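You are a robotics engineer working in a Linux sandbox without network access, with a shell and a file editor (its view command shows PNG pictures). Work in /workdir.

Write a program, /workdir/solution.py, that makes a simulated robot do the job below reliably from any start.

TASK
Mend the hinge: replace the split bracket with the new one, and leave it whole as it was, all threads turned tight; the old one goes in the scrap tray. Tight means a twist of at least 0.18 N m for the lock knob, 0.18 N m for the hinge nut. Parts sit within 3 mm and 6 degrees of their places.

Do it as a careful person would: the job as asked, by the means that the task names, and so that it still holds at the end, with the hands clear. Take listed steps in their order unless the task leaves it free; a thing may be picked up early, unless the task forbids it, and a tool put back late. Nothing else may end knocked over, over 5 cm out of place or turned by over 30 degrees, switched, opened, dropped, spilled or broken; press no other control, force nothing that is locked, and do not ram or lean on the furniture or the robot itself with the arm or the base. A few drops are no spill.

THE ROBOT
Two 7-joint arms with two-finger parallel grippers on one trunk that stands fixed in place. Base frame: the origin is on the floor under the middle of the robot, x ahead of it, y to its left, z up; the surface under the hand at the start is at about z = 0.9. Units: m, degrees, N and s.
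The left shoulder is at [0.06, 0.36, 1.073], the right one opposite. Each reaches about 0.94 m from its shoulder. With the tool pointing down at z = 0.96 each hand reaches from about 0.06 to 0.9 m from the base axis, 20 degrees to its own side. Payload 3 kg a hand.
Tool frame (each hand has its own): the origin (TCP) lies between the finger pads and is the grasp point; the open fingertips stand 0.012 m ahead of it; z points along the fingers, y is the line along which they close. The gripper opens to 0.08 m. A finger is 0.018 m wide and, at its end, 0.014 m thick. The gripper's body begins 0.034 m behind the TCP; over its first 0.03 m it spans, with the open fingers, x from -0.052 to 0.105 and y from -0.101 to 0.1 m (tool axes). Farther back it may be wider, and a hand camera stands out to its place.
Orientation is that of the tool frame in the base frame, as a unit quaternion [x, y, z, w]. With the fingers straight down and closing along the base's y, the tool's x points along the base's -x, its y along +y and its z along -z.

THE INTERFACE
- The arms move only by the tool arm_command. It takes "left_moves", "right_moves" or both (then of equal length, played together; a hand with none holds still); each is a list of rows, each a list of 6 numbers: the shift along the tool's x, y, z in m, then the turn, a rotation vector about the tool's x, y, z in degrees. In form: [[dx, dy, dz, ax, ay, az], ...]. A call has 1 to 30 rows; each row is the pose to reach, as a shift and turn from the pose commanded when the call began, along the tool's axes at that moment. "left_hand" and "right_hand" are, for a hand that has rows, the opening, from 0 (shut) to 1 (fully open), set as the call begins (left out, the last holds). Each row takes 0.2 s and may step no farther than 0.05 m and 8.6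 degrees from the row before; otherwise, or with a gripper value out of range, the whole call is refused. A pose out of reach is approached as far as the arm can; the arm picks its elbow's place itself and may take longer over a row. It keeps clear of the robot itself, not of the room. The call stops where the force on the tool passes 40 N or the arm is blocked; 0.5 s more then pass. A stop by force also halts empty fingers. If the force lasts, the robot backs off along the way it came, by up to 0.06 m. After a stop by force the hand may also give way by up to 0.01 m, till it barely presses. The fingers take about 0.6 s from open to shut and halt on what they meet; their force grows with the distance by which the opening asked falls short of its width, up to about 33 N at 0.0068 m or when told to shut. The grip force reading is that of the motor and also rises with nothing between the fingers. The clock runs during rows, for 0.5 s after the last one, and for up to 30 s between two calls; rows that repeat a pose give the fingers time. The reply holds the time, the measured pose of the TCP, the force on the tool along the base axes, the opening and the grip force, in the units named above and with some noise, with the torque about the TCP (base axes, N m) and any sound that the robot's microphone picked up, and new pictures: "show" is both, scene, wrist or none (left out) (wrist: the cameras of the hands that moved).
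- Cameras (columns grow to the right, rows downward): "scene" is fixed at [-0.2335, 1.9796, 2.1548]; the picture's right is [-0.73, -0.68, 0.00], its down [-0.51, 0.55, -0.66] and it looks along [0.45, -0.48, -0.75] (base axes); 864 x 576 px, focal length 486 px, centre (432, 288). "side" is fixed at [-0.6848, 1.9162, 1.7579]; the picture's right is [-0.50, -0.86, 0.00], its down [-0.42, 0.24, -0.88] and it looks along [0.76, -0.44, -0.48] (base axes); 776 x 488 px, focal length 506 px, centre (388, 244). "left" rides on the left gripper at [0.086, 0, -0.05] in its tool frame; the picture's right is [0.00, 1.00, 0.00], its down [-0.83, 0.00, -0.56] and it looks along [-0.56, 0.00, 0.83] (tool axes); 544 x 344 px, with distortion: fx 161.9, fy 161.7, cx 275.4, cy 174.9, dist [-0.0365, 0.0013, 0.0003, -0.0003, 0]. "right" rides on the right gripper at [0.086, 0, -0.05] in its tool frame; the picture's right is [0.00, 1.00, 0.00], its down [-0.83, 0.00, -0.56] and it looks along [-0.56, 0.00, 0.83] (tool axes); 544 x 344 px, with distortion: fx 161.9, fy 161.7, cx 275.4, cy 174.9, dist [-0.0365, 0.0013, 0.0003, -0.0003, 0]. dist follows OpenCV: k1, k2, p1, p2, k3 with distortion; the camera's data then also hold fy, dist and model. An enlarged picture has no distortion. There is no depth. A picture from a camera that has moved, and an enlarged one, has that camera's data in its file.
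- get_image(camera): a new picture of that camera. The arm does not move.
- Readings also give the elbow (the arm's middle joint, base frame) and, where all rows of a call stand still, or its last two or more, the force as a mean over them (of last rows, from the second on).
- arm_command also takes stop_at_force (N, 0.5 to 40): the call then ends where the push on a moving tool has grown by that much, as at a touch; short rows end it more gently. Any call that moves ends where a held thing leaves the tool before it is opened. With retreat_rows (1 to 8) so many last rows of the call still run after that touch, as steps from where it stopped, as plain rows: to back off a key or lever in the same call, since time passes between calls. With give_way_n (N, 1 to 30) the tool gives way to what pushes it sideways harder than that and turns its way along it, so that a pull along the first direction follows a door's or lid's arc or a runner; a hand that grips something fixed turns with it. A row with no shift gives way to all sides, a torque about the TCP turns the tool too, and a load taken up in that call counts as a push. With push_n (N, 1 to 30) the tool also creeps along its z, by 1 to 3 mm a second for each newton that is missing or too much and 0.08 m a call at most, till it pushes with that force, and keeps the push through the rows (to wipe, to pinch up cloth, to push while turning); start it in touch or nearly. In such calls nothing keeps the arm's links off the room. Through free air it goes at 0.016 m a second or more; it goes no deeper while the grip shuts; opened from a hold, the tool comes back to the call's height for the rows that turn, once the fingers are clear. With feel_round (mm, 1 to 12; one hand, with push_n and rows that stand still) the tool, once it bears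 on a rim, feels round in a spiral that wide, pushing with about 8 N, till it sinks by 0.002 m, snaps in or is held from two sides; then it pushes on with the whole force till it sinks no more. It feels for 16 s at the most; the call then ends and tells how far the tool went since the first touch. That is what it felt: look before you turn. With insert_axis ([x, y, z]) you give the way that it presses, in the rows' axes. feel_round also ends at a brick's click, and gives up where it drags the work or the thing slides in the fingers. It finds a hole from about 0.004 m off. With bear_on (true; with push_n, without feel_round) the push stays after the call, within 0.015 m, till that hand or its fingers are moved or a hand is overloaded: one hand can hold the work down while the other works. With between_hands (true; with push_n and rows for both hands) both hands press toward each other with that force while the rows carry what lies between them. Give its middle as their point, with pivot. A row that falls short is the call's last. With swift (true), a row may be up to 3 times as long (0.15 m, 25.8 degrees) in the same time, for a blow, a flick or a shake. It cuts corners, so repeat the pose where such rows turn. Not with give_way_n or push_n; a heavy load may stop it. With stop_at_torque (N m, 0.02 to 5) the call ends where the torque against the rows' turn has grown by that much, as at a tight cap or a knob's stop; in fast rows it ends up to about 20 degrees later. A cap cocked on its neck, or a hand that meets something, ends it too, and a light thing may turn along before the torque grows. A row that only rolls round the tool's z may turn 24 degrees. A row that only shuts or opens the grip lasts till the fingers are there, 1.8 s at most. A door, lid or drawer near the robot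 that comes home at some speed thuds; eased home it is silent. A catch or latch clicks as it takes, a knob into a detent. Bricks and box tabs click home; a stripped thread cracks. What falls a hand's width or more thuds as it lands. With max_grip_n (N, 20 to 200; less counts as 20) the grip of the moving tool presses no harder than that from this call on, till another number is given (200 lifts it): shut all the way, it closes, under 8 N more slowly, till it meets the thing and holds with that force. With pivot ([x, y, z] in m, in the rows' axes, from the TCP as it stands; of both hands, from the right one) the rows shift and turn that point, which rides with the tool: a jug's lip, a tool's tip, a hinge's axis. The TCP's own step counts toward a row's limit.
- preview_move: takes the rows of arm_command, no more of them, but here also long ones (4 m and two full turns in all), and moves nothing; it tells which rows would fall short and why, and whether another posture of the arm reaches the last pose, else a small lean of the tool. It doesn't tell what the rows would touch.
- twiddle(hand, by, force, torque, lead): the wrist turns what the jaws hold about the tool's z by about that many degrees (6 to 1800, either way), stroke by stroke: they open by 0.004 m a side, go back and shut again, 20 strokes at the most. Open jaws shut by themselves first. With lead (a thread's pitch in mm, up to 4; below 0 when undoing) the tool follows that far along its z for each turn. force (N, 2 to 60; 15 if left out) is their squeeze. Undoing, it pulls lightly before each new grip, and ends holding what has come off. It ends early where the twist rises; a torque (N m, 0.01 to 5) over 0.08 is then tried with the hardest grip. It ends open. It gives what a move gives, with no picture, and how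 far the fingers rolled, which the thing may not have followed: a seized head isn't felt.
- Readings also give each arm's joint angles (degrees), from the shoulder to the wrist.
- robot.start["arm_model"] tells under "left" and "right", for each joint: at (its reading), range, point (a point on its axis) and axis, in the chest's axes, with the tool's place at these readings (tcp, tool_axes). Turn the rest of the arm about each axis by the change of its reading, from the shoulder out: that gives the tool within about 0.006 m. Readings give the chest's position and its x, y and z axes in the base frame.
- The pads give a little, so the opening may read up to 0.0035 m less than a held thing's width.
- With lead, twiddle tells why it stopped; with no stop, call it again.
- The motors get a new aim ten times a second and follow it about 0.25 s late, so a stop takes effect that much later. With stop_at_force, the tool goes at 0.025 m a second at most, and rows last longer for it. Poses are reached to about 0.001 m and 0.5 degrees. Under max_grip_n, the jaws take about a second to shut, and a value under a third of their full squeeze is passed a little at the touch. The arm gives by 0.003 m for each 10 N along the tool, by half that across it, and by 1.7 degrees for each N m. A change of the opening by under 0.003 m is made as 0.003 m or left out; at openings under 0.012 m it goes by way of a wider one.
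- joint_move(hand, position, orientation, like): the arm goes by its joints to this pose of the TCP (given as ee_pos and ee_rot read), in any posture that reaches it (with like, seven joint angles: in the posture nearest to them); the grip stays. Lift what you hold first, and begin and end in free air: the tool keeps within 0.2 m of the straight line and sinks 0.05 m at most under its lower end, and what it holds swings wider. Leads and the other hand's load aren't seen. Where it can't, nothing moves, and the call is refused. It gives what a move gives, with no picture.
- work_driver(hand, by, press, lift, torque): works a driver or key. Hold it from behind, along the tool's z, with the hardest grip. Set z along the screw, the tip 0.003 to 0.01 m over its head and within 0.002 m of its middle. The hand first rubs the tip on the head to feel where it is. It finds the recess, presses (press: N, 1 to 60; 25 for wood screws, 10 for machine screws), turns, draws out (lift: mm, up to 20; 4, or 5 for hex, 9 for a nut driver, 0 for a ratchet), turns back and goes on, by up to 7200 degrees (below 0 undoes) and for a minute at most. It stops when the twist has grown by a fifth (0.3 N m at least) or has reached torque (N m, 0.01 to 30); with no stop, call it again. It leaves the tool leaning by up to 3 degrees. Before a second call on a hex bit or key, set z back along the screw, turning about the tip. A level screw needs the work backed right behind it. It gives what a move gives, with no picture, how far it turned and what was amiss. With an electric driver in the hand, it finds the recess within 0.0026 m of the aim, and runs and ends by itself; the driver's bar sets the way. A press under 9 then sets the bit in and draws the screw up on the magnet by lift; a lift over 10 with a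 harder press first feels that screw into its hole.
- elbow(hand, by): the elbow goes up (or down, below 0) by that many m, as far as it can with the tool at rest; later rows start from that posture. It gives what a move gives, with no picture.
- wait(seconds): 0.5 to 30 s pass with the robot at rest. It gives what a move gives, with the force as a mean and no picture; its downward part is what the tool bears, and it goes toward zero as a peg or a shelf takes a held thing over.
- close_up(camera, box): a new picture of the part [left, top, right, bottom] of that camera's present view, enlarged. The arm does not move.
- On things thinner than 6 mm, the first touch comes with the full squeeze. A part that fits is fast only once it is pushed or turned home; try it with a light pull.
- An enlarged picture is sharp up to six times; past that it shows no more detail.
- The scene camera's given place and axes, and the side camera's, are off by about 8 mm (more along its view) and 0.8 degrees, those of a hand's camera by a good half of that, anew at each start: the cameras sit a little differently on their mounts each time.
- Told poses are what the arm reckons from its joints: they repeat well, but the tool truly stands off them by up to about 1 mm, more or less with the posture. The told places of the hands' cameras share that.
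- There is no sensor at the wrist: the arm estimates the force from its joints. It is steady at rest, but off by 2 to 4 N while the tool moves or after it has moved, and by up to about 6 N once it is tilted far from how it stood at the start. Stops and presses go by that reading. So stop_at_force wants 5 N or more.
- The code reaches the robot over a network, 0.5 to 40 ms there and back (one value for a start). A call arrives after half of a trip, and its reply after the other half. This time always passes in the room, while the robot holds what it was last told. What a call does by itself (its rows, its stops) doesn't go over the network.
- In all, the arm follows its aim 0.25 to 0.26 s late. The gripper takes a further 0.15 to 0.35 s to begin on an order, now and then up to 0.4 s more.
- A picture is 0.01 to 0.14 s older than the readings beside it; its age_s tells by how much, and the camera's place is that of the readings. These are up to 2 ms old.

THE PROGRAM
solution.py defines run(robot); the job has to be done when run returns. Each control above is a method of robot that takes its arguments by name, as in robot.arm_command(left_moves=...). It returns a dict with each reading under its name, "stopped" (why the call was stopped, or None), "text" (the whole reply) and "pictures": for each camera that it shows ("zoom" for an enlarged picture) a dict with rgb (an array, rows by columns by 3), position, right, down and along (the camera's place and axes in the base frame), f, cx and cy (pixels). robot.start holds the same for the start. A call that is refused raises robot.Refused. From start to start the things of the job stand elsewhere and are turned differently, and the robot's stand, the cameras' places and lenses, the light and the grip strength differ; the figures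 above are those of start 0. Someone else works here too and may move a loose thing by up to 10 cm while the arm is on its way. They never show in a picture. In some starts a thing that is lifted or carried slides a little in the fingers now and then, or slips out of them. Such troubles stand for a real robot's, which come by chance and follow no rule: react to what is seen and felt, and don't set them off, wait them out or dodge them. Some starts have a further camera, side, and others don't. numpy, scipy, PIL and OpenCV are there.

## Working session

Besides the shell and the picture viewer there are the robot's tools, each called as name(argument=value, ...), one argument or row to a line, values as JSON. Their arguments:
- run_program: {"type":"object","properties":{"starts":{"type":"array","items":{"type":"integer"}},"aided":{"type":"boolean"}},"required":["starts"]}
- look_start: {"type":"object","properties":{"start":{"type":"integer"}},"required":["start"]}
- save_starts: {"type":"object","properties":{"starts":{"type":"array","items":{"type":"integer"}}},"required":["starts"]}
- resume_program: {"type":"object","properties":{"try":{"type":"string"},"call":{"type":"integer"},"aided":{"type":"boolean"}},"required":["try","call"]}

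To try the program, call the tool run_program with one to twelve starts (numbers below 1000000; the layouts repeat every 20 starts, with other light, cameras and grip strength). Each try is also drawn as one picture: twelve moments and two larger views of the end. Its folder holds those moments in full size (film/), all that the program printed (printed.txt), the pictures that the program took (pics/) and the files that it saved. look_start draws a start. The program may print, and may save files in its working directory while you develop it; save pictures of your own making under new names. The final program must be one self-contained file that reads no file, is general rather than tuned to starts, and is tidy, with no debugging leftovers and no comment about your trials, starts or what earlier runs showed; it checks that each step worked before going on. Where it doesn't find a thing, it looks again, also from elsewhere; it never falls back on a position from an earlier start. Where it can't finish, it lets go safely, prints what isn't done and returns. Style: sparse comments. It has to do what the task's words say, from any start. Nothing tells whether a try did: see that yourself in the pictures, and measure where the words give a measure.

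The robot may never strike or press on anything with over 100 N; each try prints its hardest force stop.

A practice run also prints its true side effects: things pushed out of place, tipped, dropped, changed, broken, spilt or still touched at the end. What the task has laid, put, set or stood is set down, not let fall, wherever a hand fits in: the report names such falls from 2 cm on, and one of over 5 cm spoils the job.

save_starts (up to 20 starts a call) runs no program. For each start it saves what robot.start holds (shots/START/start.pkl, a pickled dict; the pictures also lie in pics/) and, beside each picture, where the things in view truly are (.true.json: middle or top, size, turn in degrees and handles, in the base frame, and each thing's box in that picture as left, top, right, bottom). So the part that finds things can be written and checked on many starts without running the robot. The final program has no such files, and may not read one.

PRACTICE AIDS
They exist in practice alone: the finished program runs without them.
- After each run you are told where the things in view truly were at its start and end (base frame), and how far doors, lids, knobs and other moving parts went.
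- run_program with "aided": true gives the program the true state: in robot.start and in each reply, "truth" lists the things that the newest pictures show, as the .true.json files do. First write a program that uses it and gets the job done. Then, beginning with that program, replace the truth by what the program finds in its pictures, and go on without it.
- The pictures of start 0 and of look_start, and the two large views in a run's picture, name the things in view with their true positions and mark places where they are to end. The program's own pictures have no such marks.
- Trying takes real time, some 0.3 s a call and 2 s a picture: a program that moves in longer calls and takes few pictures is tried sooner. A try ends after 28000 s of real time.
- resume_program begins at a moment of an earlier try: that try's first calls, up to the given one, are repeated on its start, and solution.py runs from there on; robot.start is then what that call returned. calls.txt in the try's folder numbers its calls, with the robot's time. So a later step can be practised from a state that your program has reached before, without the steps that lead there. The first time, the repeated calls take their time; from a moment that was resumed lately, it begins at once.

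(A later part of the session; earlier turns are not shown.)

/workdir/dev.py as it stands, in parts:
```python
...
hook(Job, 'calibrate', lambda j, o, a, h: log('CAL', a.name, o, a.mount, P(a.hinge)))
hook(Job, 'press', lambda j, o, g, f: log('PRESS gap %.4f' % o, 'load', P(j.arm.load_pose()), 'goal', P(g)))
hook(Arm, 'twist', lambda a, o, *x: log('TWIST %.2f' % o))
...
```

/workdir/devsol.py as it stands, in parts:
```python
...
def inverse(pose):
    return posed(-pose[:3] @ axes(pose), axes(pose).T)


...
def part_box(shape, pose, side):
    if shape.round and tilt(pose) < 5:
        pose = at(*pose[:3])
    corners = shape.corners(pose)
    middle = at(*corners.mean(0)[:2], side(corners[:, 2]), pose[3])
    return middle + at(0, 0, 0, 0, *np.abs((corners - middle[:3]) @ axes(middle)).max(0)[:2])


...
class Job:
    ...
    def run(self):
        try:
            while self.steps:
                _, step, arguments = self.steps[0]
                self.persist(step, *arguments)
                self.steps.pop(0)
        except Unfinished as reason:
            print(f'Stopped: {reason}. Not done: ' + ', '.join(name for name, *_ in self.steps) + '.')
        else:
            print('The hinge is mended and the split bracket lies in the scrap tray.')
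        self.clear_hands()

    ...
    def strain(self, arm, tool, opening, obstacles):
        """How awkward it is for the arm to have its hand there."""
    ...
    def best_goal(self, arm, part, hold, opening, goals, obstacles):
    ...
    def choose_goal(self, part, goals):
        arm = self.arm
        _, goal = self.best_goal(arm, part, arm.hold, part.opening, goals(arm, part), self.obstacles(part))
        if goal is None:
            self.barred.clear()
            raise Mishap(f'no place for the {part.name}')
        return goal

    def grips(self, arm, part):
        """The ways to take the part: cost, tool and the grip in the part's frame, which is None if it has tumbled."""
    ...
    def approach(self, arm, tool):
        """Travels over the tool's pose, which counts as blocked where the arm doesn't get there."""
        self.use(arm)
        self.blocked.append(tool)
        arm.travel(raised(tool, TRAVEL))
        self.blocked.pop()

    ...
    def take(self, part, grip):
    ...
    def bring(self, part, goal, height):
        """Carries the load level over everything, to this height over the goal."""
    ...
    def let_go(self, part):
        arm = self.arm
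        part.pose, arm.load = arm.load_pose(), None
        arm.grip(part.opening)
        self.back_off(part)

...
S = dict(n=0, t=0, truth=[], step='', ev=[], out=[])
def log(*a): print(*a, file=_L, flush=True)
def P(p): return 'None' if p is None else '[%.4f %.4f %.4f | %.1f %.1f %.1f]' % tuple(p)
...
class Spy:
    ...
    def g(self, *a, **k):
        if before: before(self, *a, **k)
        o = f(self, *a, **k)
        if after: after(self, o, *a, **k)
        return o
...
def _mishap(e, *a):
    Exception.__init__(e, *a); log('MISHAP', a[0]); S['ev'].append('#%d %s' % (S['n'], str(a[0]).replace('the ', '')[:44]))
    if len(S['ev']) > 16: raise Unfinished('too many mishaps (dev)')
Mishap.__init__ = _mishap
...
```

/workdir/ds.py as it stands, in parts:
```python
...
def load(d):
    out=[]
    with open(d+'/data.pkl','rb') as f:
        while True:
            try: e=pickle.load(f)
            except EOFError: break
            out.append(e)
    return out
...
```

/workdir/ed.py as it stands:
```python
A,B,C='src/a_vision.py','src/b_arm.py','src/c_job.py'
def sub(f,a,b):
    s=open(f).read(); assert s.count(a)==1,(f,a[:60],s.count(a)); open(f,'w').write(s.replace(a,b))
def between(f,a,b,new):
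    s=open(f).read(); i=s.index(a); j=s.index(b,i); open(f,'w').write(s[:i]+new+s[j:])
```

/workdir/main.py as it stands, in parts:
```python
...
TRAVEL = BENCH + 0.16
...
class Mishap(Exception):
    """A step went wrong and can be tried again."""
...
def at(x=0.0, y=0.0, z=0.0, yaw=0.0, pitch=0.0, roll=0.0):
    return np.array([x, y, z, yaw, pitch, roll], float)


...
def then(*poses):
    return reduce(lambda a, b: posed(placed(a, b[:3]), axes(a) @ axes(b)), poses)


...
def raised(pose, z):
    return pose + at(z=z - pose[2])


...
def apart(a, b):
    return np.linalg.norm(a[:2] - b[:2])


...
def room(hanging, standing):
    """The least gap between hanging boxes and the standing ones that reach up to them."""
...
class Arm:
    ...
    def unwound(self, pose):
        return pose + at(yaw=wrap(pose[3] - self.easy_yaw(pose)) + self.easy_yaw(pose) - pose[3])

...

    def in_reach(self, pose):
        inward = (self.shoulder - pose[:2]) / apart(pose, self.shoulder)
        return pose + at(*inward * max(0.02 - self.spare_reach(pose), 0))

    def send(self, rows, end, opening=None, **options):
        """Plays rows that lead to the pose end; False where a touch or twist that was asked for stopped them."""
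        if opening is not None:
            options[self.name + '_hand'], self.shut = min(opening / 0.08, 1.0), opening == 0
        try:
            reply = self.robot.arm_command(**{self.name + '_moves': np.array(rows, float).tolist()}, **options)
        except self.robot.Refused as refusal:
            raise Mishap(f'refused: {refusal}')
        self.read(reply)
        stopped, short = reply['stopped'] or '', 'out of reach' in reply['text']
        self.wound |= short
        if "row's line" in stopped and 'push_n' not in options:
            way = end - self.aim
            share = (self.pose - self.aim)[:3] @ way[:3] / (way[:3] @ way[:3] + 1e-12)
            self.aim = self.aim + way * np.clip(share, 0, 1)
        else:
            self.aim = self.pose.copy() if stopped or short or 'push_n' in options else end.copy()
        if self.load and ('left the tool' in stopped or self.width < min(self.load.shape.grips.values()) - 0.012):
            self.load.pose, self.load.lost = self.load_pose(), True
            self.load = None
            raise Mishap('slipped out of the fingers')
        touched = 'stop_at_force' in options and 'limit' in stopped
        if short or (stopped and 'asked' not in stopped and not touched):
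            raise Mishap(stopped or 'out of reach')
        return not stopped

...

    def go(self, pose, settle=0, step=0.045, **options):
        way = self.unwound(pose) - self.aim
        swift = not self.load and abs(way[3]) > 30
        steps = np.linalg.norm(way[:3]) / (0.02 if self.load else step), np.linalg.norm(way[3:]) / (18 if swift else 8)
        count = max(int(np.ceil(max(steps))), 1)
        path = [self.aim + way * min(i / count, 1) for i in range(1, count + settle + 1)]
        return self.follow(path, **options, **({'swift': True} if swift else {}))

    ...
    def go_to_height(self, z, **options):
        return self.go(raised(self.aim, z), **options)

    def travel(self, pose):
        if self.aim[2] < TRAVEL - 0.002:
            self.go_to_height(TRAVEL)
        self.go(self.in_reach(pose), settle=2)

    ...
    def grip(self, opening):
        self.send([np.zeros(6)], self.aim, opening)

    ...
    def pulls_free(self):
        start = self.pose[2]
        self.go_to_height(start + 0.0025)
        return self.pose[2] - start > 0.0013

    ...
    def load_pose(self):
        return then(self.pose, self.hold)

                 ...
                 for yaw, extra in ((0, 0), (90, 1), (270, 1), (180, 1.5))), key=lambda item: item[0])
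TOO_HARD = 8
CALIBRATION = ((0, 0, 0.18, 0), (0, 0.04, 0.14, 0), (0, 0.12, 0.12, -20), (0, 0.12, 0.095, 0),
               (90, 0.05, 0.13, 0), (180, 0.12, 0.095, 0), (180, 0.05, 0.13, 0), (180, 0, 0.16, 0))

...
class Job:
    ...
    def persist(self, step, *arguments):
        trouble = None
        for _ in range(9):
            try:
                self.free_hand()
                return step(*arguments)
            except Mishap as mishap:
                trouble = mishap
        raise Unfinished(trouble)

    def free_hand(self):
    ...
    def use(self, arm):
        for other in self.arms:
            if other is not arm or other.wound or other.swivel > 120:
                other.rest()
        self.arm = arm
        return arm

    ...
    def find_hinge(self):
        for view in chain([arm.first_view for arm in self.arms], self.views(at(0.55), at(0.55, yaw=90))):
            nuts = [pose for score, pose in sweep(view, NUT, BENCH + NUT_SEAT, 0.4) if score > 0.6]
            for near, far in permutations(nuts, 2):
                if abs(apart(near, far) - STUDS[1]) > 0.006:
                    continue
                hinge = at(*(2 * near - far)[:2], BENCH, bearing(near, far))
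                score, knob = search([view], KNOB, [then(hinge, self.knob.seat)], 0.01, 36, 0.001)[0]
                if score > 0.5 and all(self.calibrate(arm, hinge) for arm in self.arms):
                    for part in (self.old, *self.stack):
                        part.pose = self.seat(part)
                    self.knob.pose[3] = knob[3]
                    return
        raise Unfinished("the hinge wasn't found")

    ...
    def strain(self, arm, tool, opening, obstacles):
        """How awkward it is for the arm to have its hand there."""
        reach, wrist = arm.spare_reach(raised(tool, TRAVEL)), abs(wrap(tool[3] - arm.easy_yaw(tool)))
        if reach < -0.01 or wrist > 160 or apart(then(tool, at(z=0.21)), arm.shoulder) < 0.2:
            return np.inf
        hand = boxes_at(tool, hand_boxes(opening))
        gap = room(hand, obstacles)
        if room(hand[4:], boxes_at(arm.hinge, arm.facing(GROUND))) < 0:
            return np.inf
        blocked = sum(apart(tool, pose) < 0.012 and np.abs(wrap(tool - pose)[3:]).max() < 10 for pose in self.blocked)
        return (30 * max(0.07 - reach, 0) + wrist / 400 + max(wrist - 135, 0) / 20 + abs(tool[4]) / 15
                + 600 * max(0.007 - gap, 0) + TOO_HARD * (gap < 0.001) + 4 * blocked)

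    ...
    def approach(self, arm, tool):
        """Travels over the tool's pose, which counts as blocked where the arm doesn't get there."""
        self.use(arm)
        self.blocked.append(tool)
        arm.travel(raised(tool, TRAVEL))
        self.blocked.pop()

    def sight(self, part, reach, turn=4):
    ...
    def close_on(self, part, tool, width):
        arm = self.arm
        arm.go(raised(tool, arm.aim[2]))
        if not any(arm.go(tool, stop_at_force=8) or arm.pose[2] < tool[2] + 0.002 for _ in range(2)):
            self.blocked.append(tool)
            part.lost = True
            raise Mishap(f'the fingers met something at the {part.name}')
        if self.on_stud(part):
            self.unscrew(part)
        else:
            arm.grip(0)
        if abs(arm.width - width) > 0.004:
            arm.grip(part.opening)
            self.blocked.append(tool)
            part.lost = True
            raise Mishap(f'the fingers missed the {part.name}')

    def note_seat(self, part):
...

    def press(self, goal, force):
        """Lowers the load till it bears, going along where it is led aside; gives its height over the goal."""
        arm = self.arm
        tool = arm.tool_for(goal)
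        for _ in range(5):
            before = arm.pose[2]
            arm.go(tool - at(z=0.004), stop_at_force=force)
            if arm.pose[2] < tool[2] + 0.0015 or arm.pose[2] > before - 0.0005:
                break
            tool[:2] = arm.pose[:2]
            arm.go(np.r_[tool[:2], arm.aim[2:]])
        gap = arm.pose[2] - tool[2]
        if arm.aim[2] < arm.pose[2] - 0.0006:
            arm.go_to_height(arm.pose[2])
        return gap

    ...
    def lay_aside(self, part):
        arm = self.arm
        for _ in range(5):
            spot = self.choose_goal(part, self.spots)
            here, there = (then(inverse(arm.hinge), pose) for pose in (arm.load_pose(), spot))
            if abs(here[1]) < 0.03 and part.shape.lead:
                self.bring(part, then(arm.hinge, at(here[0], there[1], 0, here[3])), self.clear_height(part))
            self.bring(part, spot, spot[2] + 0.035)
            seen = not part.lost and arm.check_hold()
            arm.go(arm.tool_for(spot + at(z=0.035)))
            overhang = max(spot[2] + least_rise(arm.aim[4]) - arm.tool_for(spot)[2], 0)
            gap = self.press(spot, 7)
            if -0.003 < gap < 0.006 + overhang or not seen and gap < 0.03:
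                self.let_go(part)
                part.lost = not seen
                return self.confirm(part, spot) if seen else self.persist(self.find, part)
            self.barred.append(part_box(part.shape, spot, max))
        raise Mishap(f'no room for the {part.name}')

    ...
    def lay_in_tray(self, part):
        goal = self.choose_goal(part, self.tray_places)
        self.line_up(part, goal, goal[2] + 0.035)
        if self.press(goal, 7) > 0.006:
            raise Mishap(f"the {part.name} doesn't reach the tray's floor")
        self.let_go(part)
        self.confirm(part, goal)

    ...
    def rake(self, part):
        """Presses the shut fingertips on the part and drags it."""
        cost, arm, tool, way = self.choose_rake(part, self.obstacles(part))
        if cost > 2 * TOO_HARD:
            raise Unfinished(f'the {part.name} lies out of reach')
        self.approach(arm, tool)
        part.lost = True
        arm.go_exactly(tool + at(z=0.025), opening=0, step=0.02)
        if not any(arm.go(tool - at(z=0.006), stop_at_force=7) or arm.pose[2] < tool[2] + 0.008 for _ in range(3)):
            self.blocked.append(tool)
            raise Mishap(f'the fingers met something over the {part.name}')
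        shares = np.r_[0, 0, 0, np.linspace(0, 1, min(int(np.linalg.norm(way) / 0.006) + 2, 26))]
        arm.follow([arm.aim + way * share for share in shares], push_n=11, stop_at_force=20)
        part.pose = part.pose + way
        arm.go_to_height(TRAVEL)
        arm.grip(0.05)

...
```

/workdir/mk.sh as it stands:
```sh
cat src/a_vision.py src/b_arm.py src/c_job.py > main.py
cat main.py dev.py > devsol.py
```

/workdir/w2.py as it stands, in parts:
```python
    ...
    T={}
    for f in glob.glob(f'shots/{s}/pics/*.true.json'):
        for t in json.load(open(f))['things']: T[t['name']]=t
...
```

```bash
cd /workdir; cp -r src src_bak4; sed -n 1,32p src/a_vision.py; python3 - <<'E'
from ed import *
sub(B,"""    def in_reach(self, pose):""","""    def spare_fold(self, pose):
        \"\"\"How much nearer to the shoulder the wrist could come.\"\"\"
        wrist = then(pose, at(z=0.21))
        return np.hypot(apart(wrist, self.shoulder), wrist[2] - 1.073) - 0.26

    def in_reach(self, pose):""")
sub(B,"""            self.load.pose, self.load.lost = self.load_pose(), True
            self.load = None
            raise Mishap('slipped out of the fingers')""","""            part, self.load = self.load, None
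            part.pose, part.lost = self.load_pose(), True
            raise Mishap(f'the {part.name} slipped out of the fingers')""")
sub(B,"""        self.go_to_height(start + 0.0025)
        return self.pose[2] - start > 0.0013""","""        self.go_to_height(max(start, self.aim[2]) + 0.0025)
        return self.pose[2] - start > 0.001""")
sub(B,"""np.linalg.norm(way[:3]) / (0.02 if self.load else step), np.linalg.norm(way[3:]) / (18 if swift else 8)""",
"""np.linalg.norm(way[:3]) / step, np.linalg.norm(way[3:]) / (18 if swift else 8)""")
sub(B,"""    def go(self, pose, settle=0, step=0.045, **options):
        way = self.unwound(pose) - self.aim
""","""    def go(self, pose, settle=0, step=None, **options):
        way, step = self.unwound(pose) - self.aim, step or (0.02 if self.load else 0.045)
""")
sub(C,"""                trouble = mishap
""","""                trouble = mishap
                print(f'Trying again: {mishap}.')
""")
sub(C,"other.swivel > 120","other.swivel > 100")
sub(C,"""        if reach < -0.01 or wrist > 160 or apart(then(tool, at(z=0.21)), arm.shoulder) < 0.2:
            return np.inf""","""        fold = arm.spare_fold(tool)
        if reach < -0.01 or fold < 0 or wrist > 160:
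            return np.inf""")
sub(C,"""        return (30 * max(0.07 - reach, 0) + wrist / 400""","""        return (30 * max(0.07 - reach, 0.02 - fold, 0) + wrist / 400""")
sub(C,"""                    continue
                if lanes and room(""","""                    continue
                if min(other.spare_fold(then(pose, shape.middle)) for other in self.arms) < 0.005:
                    continue
                if lanes and room(""")
sub(C,"""        \"\"\"Travels over the tool's pose, which counts as blocked where the arm doesn't get there.\"\"\"
        self.use(arm)
        self.blocked.append(tool)
        arm.travel(raised(tool, TRAVEL))
        self.blocked.pop()
""","""        \"\"\"Travels over the tool's pose, which counts as blocked until the fingers have reached the part.\"\"\"
        self.use(arm)
        self.blocked.append(tool)
        arm.travel(raised(tool, TRAVEL))
""")
sub(C,"""for _ in range(2)):
            self.blocked.append(tool)
            part.lost = True""","""for _ in range(2)):
            part.lost = True""")
sub(C,"""            arm.grip(part.opening)
            self.blocked.append(tool)
            part.lost = True
            raise Mishap(f'the fingers missed the {part.name}')
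""","""            arm.grip(part.opening)
            part.lost = True
            raise Mishap(f'the fingers missed the {part.name}')
        self.blocked.pop()
""")
sub(C,"""            self.blocked.append(tool)
            raise Mishap(f'the fingers met something over the {part.name}')
""","""            raise Mishap(f'the fingers met something over the {part.name}')
        self.blocked.pop()
""")
sub(C,"def press(self, goal, force):","def press(self, goal, force, step=None):")
sub(C,"arm.go(tool - at(z=0.004), stop_at_force=force)","arm.go(tool - at(z=0.004), step=step, stop_at_force=force)")
sub(C,"gap = self.press(spot, 7)","gap = self.press(spot, 7, GENTLY)")
sub(C,"if self.press(goal, 7) > 0.006","if self.press(goal, 7, GENTLY) > 0.006")
sub(C,"        self.press(spot, 7)\n","        self.press(spot, 7, GENTLY)\n")
sub(C,"TOO_HARD = 8\n","TOO_HARD = 8\nGENTLY = 0.002\n")
E
sed -i "s/lambda j, o, g, f: log('PRESS/lambda j, o, g, *f: log('PRESS/" dev.py; sh mk.sh; grep -n "step=" main.py; awk 'length>120' main.py; cat exp_drop.py; wc mock.py; head -30 mock.py
```

```text
"""Mends the hinge: strips it to its studs, scraps the split bracket and builds it up again on the new one.

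A pose is [x, y, z, yaw, pitch, roll] in m and degrees, of a part's underside or of a tool that points down.
The hinge's frame stands on the bench under the knob's stud, with x toward the two nuts.
"""
from contextlib import suppress
from dataclasses import dataclass
from functools import reduce
from itertools import chain, islice, permutations, product

import cv2
import numpy as np
from numpy.lib.stride_tricks import sliding_window_view
from scipy.optimize import least_squares
from scipy.spatial.transform import Rotation

BENCH = 0.9
TRAVEL = BENCH + 0.16
STUDS = 0, 0.058, 0.116
STUD_TOP = 0.086
NUT_SEAT = 0.078
THREAD = 0.006
STROKE = 252
TIGHT = 0.18
MATCH = 0.5
TILTS = 0, -12, -20, 15, 30, 45
PITCHES = -25, 54
ROLLING = 0.11
REST_JOINTS = [-28, -40, 0, 136, 0, 84, -15]
DOWN = np.diag([-1.0, 1.0, -1.0])
CAMERA_PLACE = np.array([0.086, 0, -0.05])
CAMERA_AXES = np.array([[0, 1, 0], [-0.8269, 0, -0.5623], [-0.5623, 0, 0.8269]]).T
635:    def go(self, pose, settle=0, step=None, **options):
1153:                arm.go_exactly(raised(tool, over), opening=part.opening, step=0.02)
1236:    def press(self, goal, force, step=None):
1242:            arm.go(tool - at(z=0.004), step=step, stop_at_force=force)
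1437:        arm.go_exactly(tool + at(z=0.025), opening=0, step=0.02)
1451:        arm.go_exactly(tool + at(z=0.045), opening=part.opening, step=0.02)
1487:        arm.go(arm.aim - at(z=spare), step=0.01)


# ---- practice only: let parts fall on purpose, to exercise the recovery ----
class Dropper(Spy):
    def __init__(s, r):
        Spy.__init__(s, r); s.J = None; s.done = set(); s.left = s.cur = None
        s.rng = np.random.default_rng(int(1e4 * abs(sum(r.start['left_ee_pos']) + sum(r.start['right_ee_pos']))) + SEED)
    def arm_command(s, **kw):
        n = 'left' if 'left_moves' in kw else 'right'
        arm = s.J and s.J.arm
        if not arm or not arm.load or S['step'] in s.done or not any(w in S['step'] for w in WHEN): return Spy.arm_command(s, **kw)
        if s.left is None or s.cur != S['step']:
            s.cur = S['step']; s.left = s.rng.uniform(0.05, 0.42) if S['step'].startswith('fit') else s.rng.uniform(0.02, 0.13)
            if s.rng.random() > CHANCE: s.done.add(S['step']); s.left = None; return Spy.arm_command(s, **kw)
        if 'stop_at_torque' in kw or np.abs(np.array(kw[n + '_moves'])[:, :3]).max() < 0.004: return Spy.arm_command(s, **kw)
        rows = np.array(kw[n + '_moves']); run = np.cumsum(np.linalg.norm(np.diff(np.vstack([np.zeros(6), rows]), axis=0)[:, :3], axis=1))
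        if run[-1] < s.left:
            s.left -= run[-1]; return Spy.arm_command(s, **kw)
        i = int(np.searchsorted(run, s.left)); prev = rows[i - 1] if i else np.zeros(6); r0 = run[i - 1] if i else 0
        last = prev + (rows[i] - prev) * (s.left - r0) / (run[i] - r0)
        Spy.arm_command(s, **{n + '_moves': [*rows[:i].tolist(), last.tolist()]})
        Spy.arm_command(s, **{n + '_moves': [[0] * 6], n + '_hand': 0.9})
        o = Spy.arm_command(s, **{n + '_moves': [[0, 0, -0.001, 0, 0, 0]] * 6}); o = dict(o, stopped='the held thing left the tool')
        s.done.add(S['step']); s.left = None; arm.read(o)
        s.get_image(camera='scene'); t1 = S['truth']; s.get_image(camera=n); S['truth'] = S['truth'] + t1
        p = arm.load_pose(); q = then(inverse(arm.hinge), p)
        nm = {'new bracket': 'bracket'}.get(arm.load.name, arm.load.name.replace('inner ', '').replace('outer ', ''))
        c = [t for t in S['truth'] if t['name'] == nm]
        if nm == 'hinge nut':
            other = [x for x in s.J.nuts if x is not arm.load][0]; c = [t for t in c if apart(np.array(t['centre']), other.pose) > 0.006]
        log('DROP', arm.load.name, 'at', np.round(q[:3] * 1000), '->', *([np.round(placed(inverse(arm.hinge), np.array(c[0]['centre'])) * 1000), 'yaw', c[0]['yaw'], 'tilt', c[0]['tilt']] if c else ['unseen']))
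        return o
_guesses = Job.guesses
Job.guesses = lambda j, part: islice(_guesses(j, part), 30 if part.pose is None else GUESSES)
def probe(J, spy):
    out = []
    for part in (J.nuts[0], J.knob):
        arm = J.use_for(part.pose); yaws = []
        turn = 72 * round((arm.easy_yaw(part.pose) - part.pose[3]) / 72) + 0
        tool = at(*J.seat(part)[:2], J.seat(part)[2] + part.shape.rise, part.pose[3] + turn)
        arm.travel(raised(tool, TRAVEL)); arm.go_exactly(tool + at(z=0.04), opening=0.06)
        for torque in (0.2, None):
            arm.see(); log('PROBE', part.name, true_of(part.name, J.seat(part))); yaws.append(true_of(part.name, J.seat(part)).split('yaw')[-1].split()[0])
            if not torque: break
            arm.go_exactly(tool)
            o = spy.r.twiddle(hand=arm.name, by=40, torque=torque, lead=part.shape.lead * 1000); S['n'] += 1
            log('PROBE', o['stopped'], '|', o['text'][:420].replace('\n', ' ')); arm.read(o); arm.aim = arm.pose.copy()
            arm.grip(0.06); arm.go(tool + at(z=0.04))
        out.append('>'.join(yaws))
    return ' '.join(out)
def run(robot):
    spy = Dropper(robot); J = spy.J = Job(spy); out = []
    while J.steps and not J.steps[0][0].startswith(STOP):
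        name, step, a = J.steps[0]; S['ev'] = []
        try:
            J.persist(step, *a); res = 'ok%d' % len(S['ev'])
        except Unfinished as e:
            res = 'FAIL'; log('FAIL', e)
            if a and a[0].lost: a[0].pose = level(a[0].pose, 0.89)
            if a: J.strays.pop(a[0], None)
            if J.arm.load: J.arm.load = None; J.arm.grip(0.06)
        except Exception:
            res = 'CRASH'; log(traceback.format_exc())
        log('RESULT', name, res, S['ev']); J.steps.pop(0)
        if res != 'ok0': out.append(name[0] + '-' + name.split()[-1][:4] + ':' + res)
        if res[:2] != 'ok': break
    else:
        if PROBE: out.append(probe(J, spy))
    J.clear_hands(); print('t %.0f' % S['t'], *out)
  135   597 10273 mock.py
"""A crude stand-in for the robot, to catch logic errors."""
import sys,glob,json,pickle,time,importlib
import numpy as np, cv2
from scipy.spatial.transform import Rotation
import main as m
from main import at,then,inverse,axes,placed,posed,DOWN,apart,wrap,level,circle,slab,hull,star
class Refused(Exception): pass
GEO=dict(nut=[(circle(12.8),6,16,(215,160,50),[(0,3.3)])],knob=[(star(19.2,2.3),10.2,22.4,(230,200,30),[])],
 cheek=[(hull(circle(23),circle(15,116)),0,8,(210,50,50),[(0,4.2),(58,3.2),(116,3.2)])],spacer=[(slab(-43,43,13,5),0,22,(30,60,140),[(-29,3.5),(29,3.5)])],
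 handle=[(m.HEAD_LINE,3,17,(90,90,95),[(0,4.5)]),(slab(-170,-40,11,3),0,20,(200,200,200),[])],ring=[(circle(21.8),0,8,(230,230,220),[(0,4.5)])],
 old=[(m.BRACKET_LINE,0,28,(25,25,30),[(0,4.5),(58,3.5),(116,3.5)])],new=[(m.BRACKET_LINE,0,28,(30,30,35),[(0,4.5),(58,3.7),(116,3.7)])],
 tray=[(slab(-123.5,123.5,48.5,8),29.9,30,(130,140,150),[])])
SH=dict(nutA=m.NUT,nutB=m.NUT,knob=m.KNOB,cheek=m.CHEEK,spacer=m.SPACER,handle=m.HANDLE,ring=m.RING,old=m.SPLIT_BRACKET,new=m.BRACKET,tray=m.TRAY)
SEAT=dict(nutA=at(.058,0,.078),nutB=at(.116,0,.078),knob=at(z=.078),cheek=at(z=.07),spacer=at(.087,0,.048),handle=at(z=.053),ring=at(z=.048),old=at(z=.02),new=at(z=.02))
class Robot:
    Refused=Refused
    def __init__(s,st,trouble=0):
        s.rng=np.random.default_rng(st); s.trouble=trouble; T={}
        for f in glob.glob(f'shots/{st%20}/pics/*.true.json'):
            for t in json.load(open(f))['things']: T[t['name']]=t
        d=pickle.load(open(f'shots/{st%20}/start.pkl','rb')); s.lens={k:v for k,v in d['pictures']['left'].items() if k!='rgb'}
        sp=T['spacer block']['centre']; s.H=at(sp[0],sp[1]-.087,.9,90)
        s.P={k:then(s.H,v) for k,v in SEAT.items()}
        b=T['bracket']; s.P['new']=then(at(*b['centre'][:2],.9,b['yaw']+180),at(-.077)); s.P['tray']=s.H+at(-.065,-.35)
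        s.depth=dict(nutA=.006,nutB=.006,knob=.006)
        s.A={a:dict(p=np.array(d[a+'_ee_pos']),R=DOWN.copy(),w=.08,held=None,M=0,mount=np.r_[s.rng.normal(0,.003,3),s.rng.normal(0,.005,3)]) for a in ('left','right')}
        for a in s.A.values(): a['cp']=a['p'].copy()
        s.t=0; s.n=0; s.pics=0; s.ev=[]; s.start=s.reply(); s.start['pictures']={a:s.render(a,dict(s.lens),(544,344)) for a in s.A}
    def reply(s,stopped=None,text=''):
        o=dict(stopped=stopped,text=text,time_s=s.t)
```

```bash
cd /workdir; python3 - <<'E'
from ed import *
sub(C,"""                self.steps.pop(0)
""","""                self.steps.pop(0)
                self.blocked.clear()
""")
import json,glob
for s in range(20):
    T={}
    for f in glob.glob(f'shots/{s}/pics/*.true.json'):
        for t in json.load(open(f))['things']: T[t['name']]=t
    print(s,T['spacer block']['centre'][:2],end='; ')
E
sh mk.sh; (for t in 0 0.15; do timeout 280 python3 mock.py $t 16 3 2>&1 | tail -8 & done; wait)
cat > exp_inner.py <<'E'


def shove(J, part, x, y):
    arm, shape, best = J.arms[1], part.shape, (np.inf,)
    obstacles = J.obstacles(part)
    goals = [(0, then(at(x, y, arm.hinge[2], yaw), -shape.middle)) for yaw in (range(0, 360, 30) if shape.length < 0.07 else (80, 100, 260, 280))]
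    goals = [g for g in goals if room([part_box(shape, g[1], min)], obstacles) > 0.004]
    for rank, tool, grip in J.grips(arm, part):
        if grip[4] != 0:
            o = shape.grips[grip[0]] + 0.012
            c, goal = J.best_goal(arm, part, inverse(grip), o, goals, obstacles)
            best = min(best, (c + J.strain(arm, tool, o, obstacles), tool, grip), key=lambda b: b[0])
    if best[0] > 12: return log('SHOVE impossible', part.name)
    _, tool, grip = best; old = part.pose.copy()
    J.approach(arm, tool); J.take(part, grip)
    goal = J.choose_goal(part, lambda a, p: goals)
    J.bring(part, goal, goal[2] + 0.035); J.press(goal, 7, GENTLY); J.let_go(part)
    log('SHOVED', part.name, P(goal), grip[[0, 3, 4]]); S['ev'].append('shoved'); part.pose = old
def run(robot):
    J = Job(Spy(robot)); steps = []
    for s in J.steps:
        if s[0].startswith('fit') and s[2][0] in (J.ring, J.spacer, J.knob, J.nuts[0], J.new):
            steps.append(('shove', shove, (J, s[2][0], 0.288, 0.38)))
        steps.append(s)
    J.steps = steps
    try: J.run()
    except Exception: print(traceback.format_exc()[-400:])
    print('t %.0f' % S['t'], '; '.join(S['ev'])[:420])
E
sed -i "s/len(S\['ev'\]) > 16/len(S['ev']) > 24/" dev.py; sh mk.sh; cat devsol.py exp_inner.py > solution.py
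```

```text
0 [0.605, 0.047]; 1 [0.605, 0.047]; 2 [0.605, -0.003]; 3 [0.455, 0.097]; 4 [0.505, 0.047]; 5 [0.605, -0.003]; 6 [0.555, 0.047]; 7 [0.505, 0.097]; 8 [0.505, 0.097]; 9 [0.455, 0.147]; 10 [0.555, 0.047]; 11 [0.505, 0.097]; 12 [0.605, 0.147]; 13 [0.655, 0.047]; 14 [0.655, 0.147]; 15 [0.655, -0.003]; 16 [0.455, 0.147]; 17 [0.605, 0.097]; 18 [0.655, 0.047]; 19 [0.555, 0.097]; 16 t 791 calls 440 pics 122 cpu 63 ok out:R inn:R loc:L hin:L' spa:L' han:L' fri:L' spl:R new:L' fri:L spa:L' han:L' hin:L' loc:L inn:L out:L []
3 t 806 calls 459 pics 122 cpu 44 ok out:R inn:R loc:L hin:L' spa:L' han:L' fri:L' spl:R new:L new:L' fri:L spa:L' han:L' hin:L' loc:L inn:L out:L []
16 t 826 calls 467 pics 130 cpu 76 ok out:R out:R inn:R loc:L hin:L' spa:L' han:L' fri:L' spl:R new:L' fri:L spa:L' han:L' hin:L' loc:L inn:L out:L ['gain: the outer hinge nut slipped ', 'SLIP nutB', '! the outer hinge nut slipped out ', 'JM']
```

run_program(
  starts=[216,209,223],
  aided=true,
)

```text
start 216: the program ran to its end; ended at 687 s after 407 calls; force stops 0; side effects: none; picture: runs/020_start216/film.png
truly, at the start (base frame, m): bracket middle [0.342, 0.447, 0.914], turned -77.0 degrees; spacer block middle [0.455, 0.147, 0.959], turned -90.0 degrees; handle arm middle [0.455, -0.013, 0.963], turned -90.0 degrees; hinge cheek middle [0.455, 0.114, 0.974], turned -90.0 degrees; lock knob middle [0.455, 0.059, 0.99], turned -90.0 degrees; hinge nut middle [0.455, 0.118, 0.986], turned -90.0 degrees; hinge nut middle [0.455, 0.176, 0.986], turned -90.0 degrees; split bracket middle [0.455, 0.137, 0.934], turned -90.0 degrees; hinge scrap top [0.39, -0.29, 0.904], turned -90.0 degrees; black filler strip middle [0.65, -0.052, 0.907], turned 3.0 degrees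; black filler strip middle [0.65, -0.03, 0.907], turned 0.0 degrees; black filler strip middle [0.65, -0.074, 0.907], turned 6.0 degrees; black filler strip middle [0.65, -0.096, 0.907], turned 9.0 degrees; pale plywood board middle [0.65, -0.063, 0.903], turned -90.0 degrees; cracked cart bracket middle [0.63, 0.351, 0.919], turned -82.0 degrees; sanding block middle [0.62, -0.2, 0.915], turned -10.0 degrees
truly, at the end (base frame, m): bracket middle [0.288, 0.379, 0.914], turned -100.0 degrees; friction ring middle [0.371, -0.025, 0.904], turned 0.0 degrees; spacer block middle [0.34, 0.232, 0.911], turned 1.0 degrees; handle arm middle [0.305, -0.074, 0.91], turned -90.0 degrees; hinge cheek middle [0.309, 0.113, 0.904], turned -90.0 degrees; lock knob middle [0.43, 0.391, 0.911], turned 108.0 degrees; hinge nut middle [0.33, 0.285, 0.908], turned 157.0 degrees; hinge nut middle [0.37, 0.285, 0.908], turned 156.0 degrees; split bracket middle [0.393, -0.29, 0.918], turned -90.0 degrees; hinge scrap top [0.39, -0.29, 0.904], turned -90.0 degrees; hinge stand middle [0.455, 0.115, 0.943], turned -90.0 degrees; cracked cart bracket middle [0.63, 0.351, 0.919], turned -82.0 degrees; centre punch middle [0.598, 0.6, 0.906], turned -10.0 degrees; burred long bolt middle [0.63, 0.54, 0.906], turned 5.0 degrees; vice jaw middle [0.323, 0.875, 0.977], slid to 0.0 (shut 0.0, open 0.08)
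truly, parts that move: vice jaw slides from 0 (shut) to 80 (open) mm: 0 at the start, 0 to 0 on the way, 0 at the end; vice screw bar turns from 0 (shut) to 200 (open) degrees: 0 at the start, 0 to 0 on the way, 0 at the end
Trying again: out of reach.
Trying again: the new bracket isn't where it was.
Trying again: out of reach.
Trying again: out of reach.
Trying again: out of reach.
Trying again: out of reach.
Trying again: out of reach.
Trying again: refused: it found no way there; nothing moved.
Trying again: out of reach.
Stopped: too many mishaps (dev). Not done: fit the new bracket, shove, fit the friction ring, shove, fit the spacer block, fit the handle arm, fit the hinge cheek, shove, fit the lock knob, shove, fit the inner hinge nut, fit the outer hinge nut.
The right hand had to let go where it was: too many mishaps (dev).
^^^^^^^^^^^^^^^^^^^^^^^^^^^^^^^^^^^^^^^^^^^
  File "solution.py", line 619, in send
    raise Mishap(stopped or 'out of reach')
          ~~~~~~^^^^^^^^^^^^^^^^^^^^^^^^^^^
  File "solution.py", line 1579, in _mishap
    if len(S['ev']) > 24: raise Unfinished('too many mishaps (dev)')
                          ^^^^^^^^^^^^^^^^^^^^^^^^^^^^^^^^^^^^^^^^^^
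<run_path>.Unfinished: too many mishaps (dev)

t 687 #332 out of reach; #336 jm; shoved; #365 new bracket isn't where it was; #381 out of reach; #382 out of reach; #383 jm; #384 out of reach; #385 out of reach; #386 jm; #387 out of reach; #388 out of reach; #389 jm; #390 out of reach; #391 out of reach; #392 jm; #394 out of reach; #395 out of reach; #396 jm; #396 refused: it found no way there; nothing move; #397 out of reach; #398 jm; #400 out of reach; #401 out of re

start 209: the program ran to its end; ended at 886 s after 538 calls; force stops 0; side effects: none; picture: runs/020_start209/film.png
truly, at the start (base frame, m): bracket middle [0.382, 0.547, 0.914], turned -75.0 degrees; spacer block middle [0.455, 0.147, 0.959], turned -90.0 degrees; handle arm middle [0.455, -0.014, 0.963], turned -90.0 degrees; hinge cheek middle [0.455, 0.114, 0.974], turned -90.0 degrees; lock knob middle [0.455, 0.058, 0.99], turned -90.0 degrees; hinge nut middle [0.455, 0.118, 0.986], turned -90.0 degrees; hinge nut middle [0.455, 0.176, 0.986], turned -90.0 degrees; split bracket middle [0.455, 0.137, 0.934], turned -90.0 degrees; hinge scrap top [0.39, -0.29, 0.904], turned -90.0 degrees; black filler strip middle [0.65, -0.074, 0.907], turned 6.0 degrees; black filler strip middle [0.65, -0.096, 0.907], turned 9.0 degrees; black filler strip middle [0.65, -0.052, 0.907], turned 3.0 degrees; black filler strip middle [0.65, -0.03, 0.907], turned 0.0 degrees; pale plywood board middle [0.65, -0.063, 0.903], turned -90.0 degrees; sanding block middle [0.62, -0.2, 0.915], turned -10.0 degrees; welded cart cover middle [0.82, -0.23, 0.911], turned -85.0 degrees
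truly, at the end (base frame, m): bracket middle [0.399, 0.427, 0.914], turned -2.0 degrees; friction ring middle [0.37, -0.025, 0.904], turned -180.0 degrees; spacer block middle [0.34, 0.232, 0.911], turned 180.0 degrees; handle arm middle [0.308, -0.095, 0.91], turned -90.0 degrees; hinge cheek middle [0.309, 0.113, 0.904], turned -89.0 degrees; lock knob middle [0.35, 0.352, 0.911], turned 108.0 degrees; hinge nut middle [0.331, 0.285, 0.908], turned 162.0 degrees; hinge nut middle [0.371, 0.284, 0.908], turned 160.0 degrees; split bracket middle [0.39, -0.291, 0.918], turned -90.0 degrees; hinge scrap top [0.39, -0.29, 0.904], turned -90.0 degrees; scrap tray middle [0.39, -0.29, 0.915], turned -90.0 degrees; centre punch middle [0.598, 0.6, 0.906], turned -10.0 degrees; burred long bolt middle [0.63, 0.54, 0.906], turned 5.0 degrees; vice jaw middle [0.323, 0.875, 0.977], slid to 0.0 (shut 0.0, open 0.08); cracked cart bracket middle [0.63, 0.351, 0.919], turned -82.0 degrees
truly, parts that move: vice jaw slides from 0 (shut) to 80 (open) mm: 0 at the start, 0 to 0 on the way, 0 at the end; vice screw bar turns from 0 (shut) to 200 (open) degrees: 0 at the start, 0 to 0 on the way, 0 at the end
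Trying again: the hinge cheek slipped out of the fingers.
Trying again: the split bracket slipped out of the fingers.
Trying again: out of reach.
Trying again: the new bracket slipped out of the fingers.
Trying again: the new bracket isn't where it was.
Trying again: the new bracket isn't where it was.
Trying again: the new bracket isn't where it was.
Trying again: the new bracket isn't where it was.
Trying again: the new bracket isn't where it was.
Trying again: the new bracket isn't where it was.
Trying again: the new bracket isn't where it was.
Stopped: the new bracket isn't where it was. Not done: shove, fit the new bracket, shove, fit the friction ring, shove, fit the spacer block, fit the handle arm, fit the hinge cheek, shove, fit the lock knob, shove, fit the inner hinge nut, fit the outer hinge nut.
t 886 #257 hinge cheek slipped out of fingers; off; #350 split bracket slipped out of fingers; #413 rake; #474 out of reach; #478 jm; #497 new bracket slipped out of fingers; #501 new bracket isn't where it was; #507 new bracket isn't where it was; #511 new bracket isn't where it was; #515 new bracket isn't where it was; #522 new bracket isn't where it was; #528 new bracket isn't where it was; #535 new bracket isn't where

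start 223: the program ran to its end; ended at 1296 s after 764 calls; force stops 0; side effects: none; picture: runs/020_start223/film.png
truly, at the start (base frame, m): bracket middle [0.36, 0.39, 0.914], turned 136.0 degrees; friction ring middle [0.455, 0.01, 0.952], turned -90.0 degrees; spacer block middle [0.455, 0.097, 0.959], turned -90.0 degrees; handle arm middle [0.455, -0.064, 0.963], turned -90.0 degrees; hinge cheek middle [0.455, 0.064, 0.974], turned -90.0 degrees; lock knob middle [0.455, 0.008, 0.99], turned -90.0 degrees; hinge nut middle [0.455, 0.068, 0.986], turned -90.0 degrees; hinge nut middle [0.455, 0.126, 0.986], turned -90.0 degrees; split bracket middle [0.455, 0.087, 0.934], turned -90.0 degrees; hinge scrap top [0.39, -0.34, 0.904], turned -90.0 degrees; cracked cart bracket middle [0.63, 0.301, 0.919], turned -82.0 degrees; spring clamp middle [0.752, 0.428, 0.912], turned -90.0 degrees; burred long bolt middle [0.63, 0.49, 0.906], turned 5.0 degrees; sanding block middle [0.62, -0.25, 0.915], turned -10.0 degrees; black filler strip middle [0.65, -0.146, 0.907], turned 9.0 degrees; black filler strip middle [0.65, -0.124, 0.907], turned 6.0 degrees
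truly, at the end (base frame, m): bracket middle [0.455, 0.087, 0.934], turned -90.0 degrees; friction ring middle [0.455, 0.01, 0.952], turned 62.0 degrees; spacer block middle [0.287, 0.38, 0.911], turned -100.0 degrees; handle arm middle [0.308, -0.124, 0.91], turned -90.0 degrees; hinge cheek middle [0.308, 0.064, 0.904], turned -90.0 degrees; lock knob middle [0.347, 0.3, 0.911], turned 108.0 degrees; hinge nut middle [0.331, 0.234, 0.908], turned 48.0 degrees; hinge nut middle [0.371, 0.234, 0.908], turned 39.0 degrees; split bracket middle [0.392, -0.341, 0.918], turned -90.0 degrees; hinge scrap top [0.39, -0.34, 0.904], turned -90.0 degrees; hinge stand middle [0.455, 0.065, 0.943], turned -90.0 degrees; cracked cart bracket middle [0.63, 0.301, 0.919], turned -82.0 degrees; centre punch middle [0.598, 0.55, 0.906], turned -10.0 degrees; vice jaw middle [0.323, 0.825, 0.977], slid to 0.0 (shut 0.0, open 0.08); burred long bolt middle [0.63, 0.49, 0.906], turned 5.0 degrees; vice screw bar middle [0.212, 0.825, 0.952], turned to 0.0 degrees (shut 0.0, open 200.0)
truly, parts that move: vice jaw slides from 0 (shut) to 80 (open) mm: 0 at the start, 0 to 0 on the way, 0 at the end; vice screw bar turns from 0 (shut) to 200 (open) degrees: 0 at the start, 0 to 0 on the way, 0 at the end; welder switch turns from -25 (shut) to 25 (open) degrees: -25 at the start, -25 to -25 on the way, -25 at the end
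Trying again: the new bracket isn't where it was.
Trying again: the friction ring isn't where it was.
Trying again: the spacer block isn't where it was.
Trying again: out of reach.
Trying again: out of reach.
Trying again: out of reach.
Trying again: out of reach.
Trying again: out of reach.
Trying again: out of reach.
Stopped: too many mishaps (dev). Not done: fit the spacer block, fit the handle arm, fit the hinge cheek, shove, fit the lock knob, shove, fit the inner hinge nut, fit the outer hinge nut.
The right hand had to let go where it was: too many mishaps (dev).
^^^^^^^^^^^^^^^^^^^^^^^^^^^^^^^^^^^^^^^^^^^
  File "solution.py", line 619, in send
    raise Mishap(stopped or 'out of reach')
          ~~~~~~^^^^^^^^^^^^^^^^^^^^^^^^^^^
  File "solution.py", line 1579, in _mishap
    if len(S['ev']) > 24: raise Unfinished('too many mishaps (dev)')
                          ^^^^^^^^^^^^^^^^^^^^^^^^^^^^^^^^^^^^^^^^^^
<run_path>.Unfinished: too many mishaps (dev)

t 1296 shoved; #366 new bracket isn't where it was; shoved; #428 friction ring isn't where it was; #570 jm; #587 jm; shoved; #687 spacer block isn't where it was; #741 out of reach; #743 out of reach; #744 jm; #746 out of reach; #747 out of reach; #748 jm; #750 out of reach; #751 out of reach; #752 jm; #754 out of reach; #755 out of reach; #756 jm; #757 out of reach; #758 out of reach; #759 jm; #760 out of reach; #761 out o
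```

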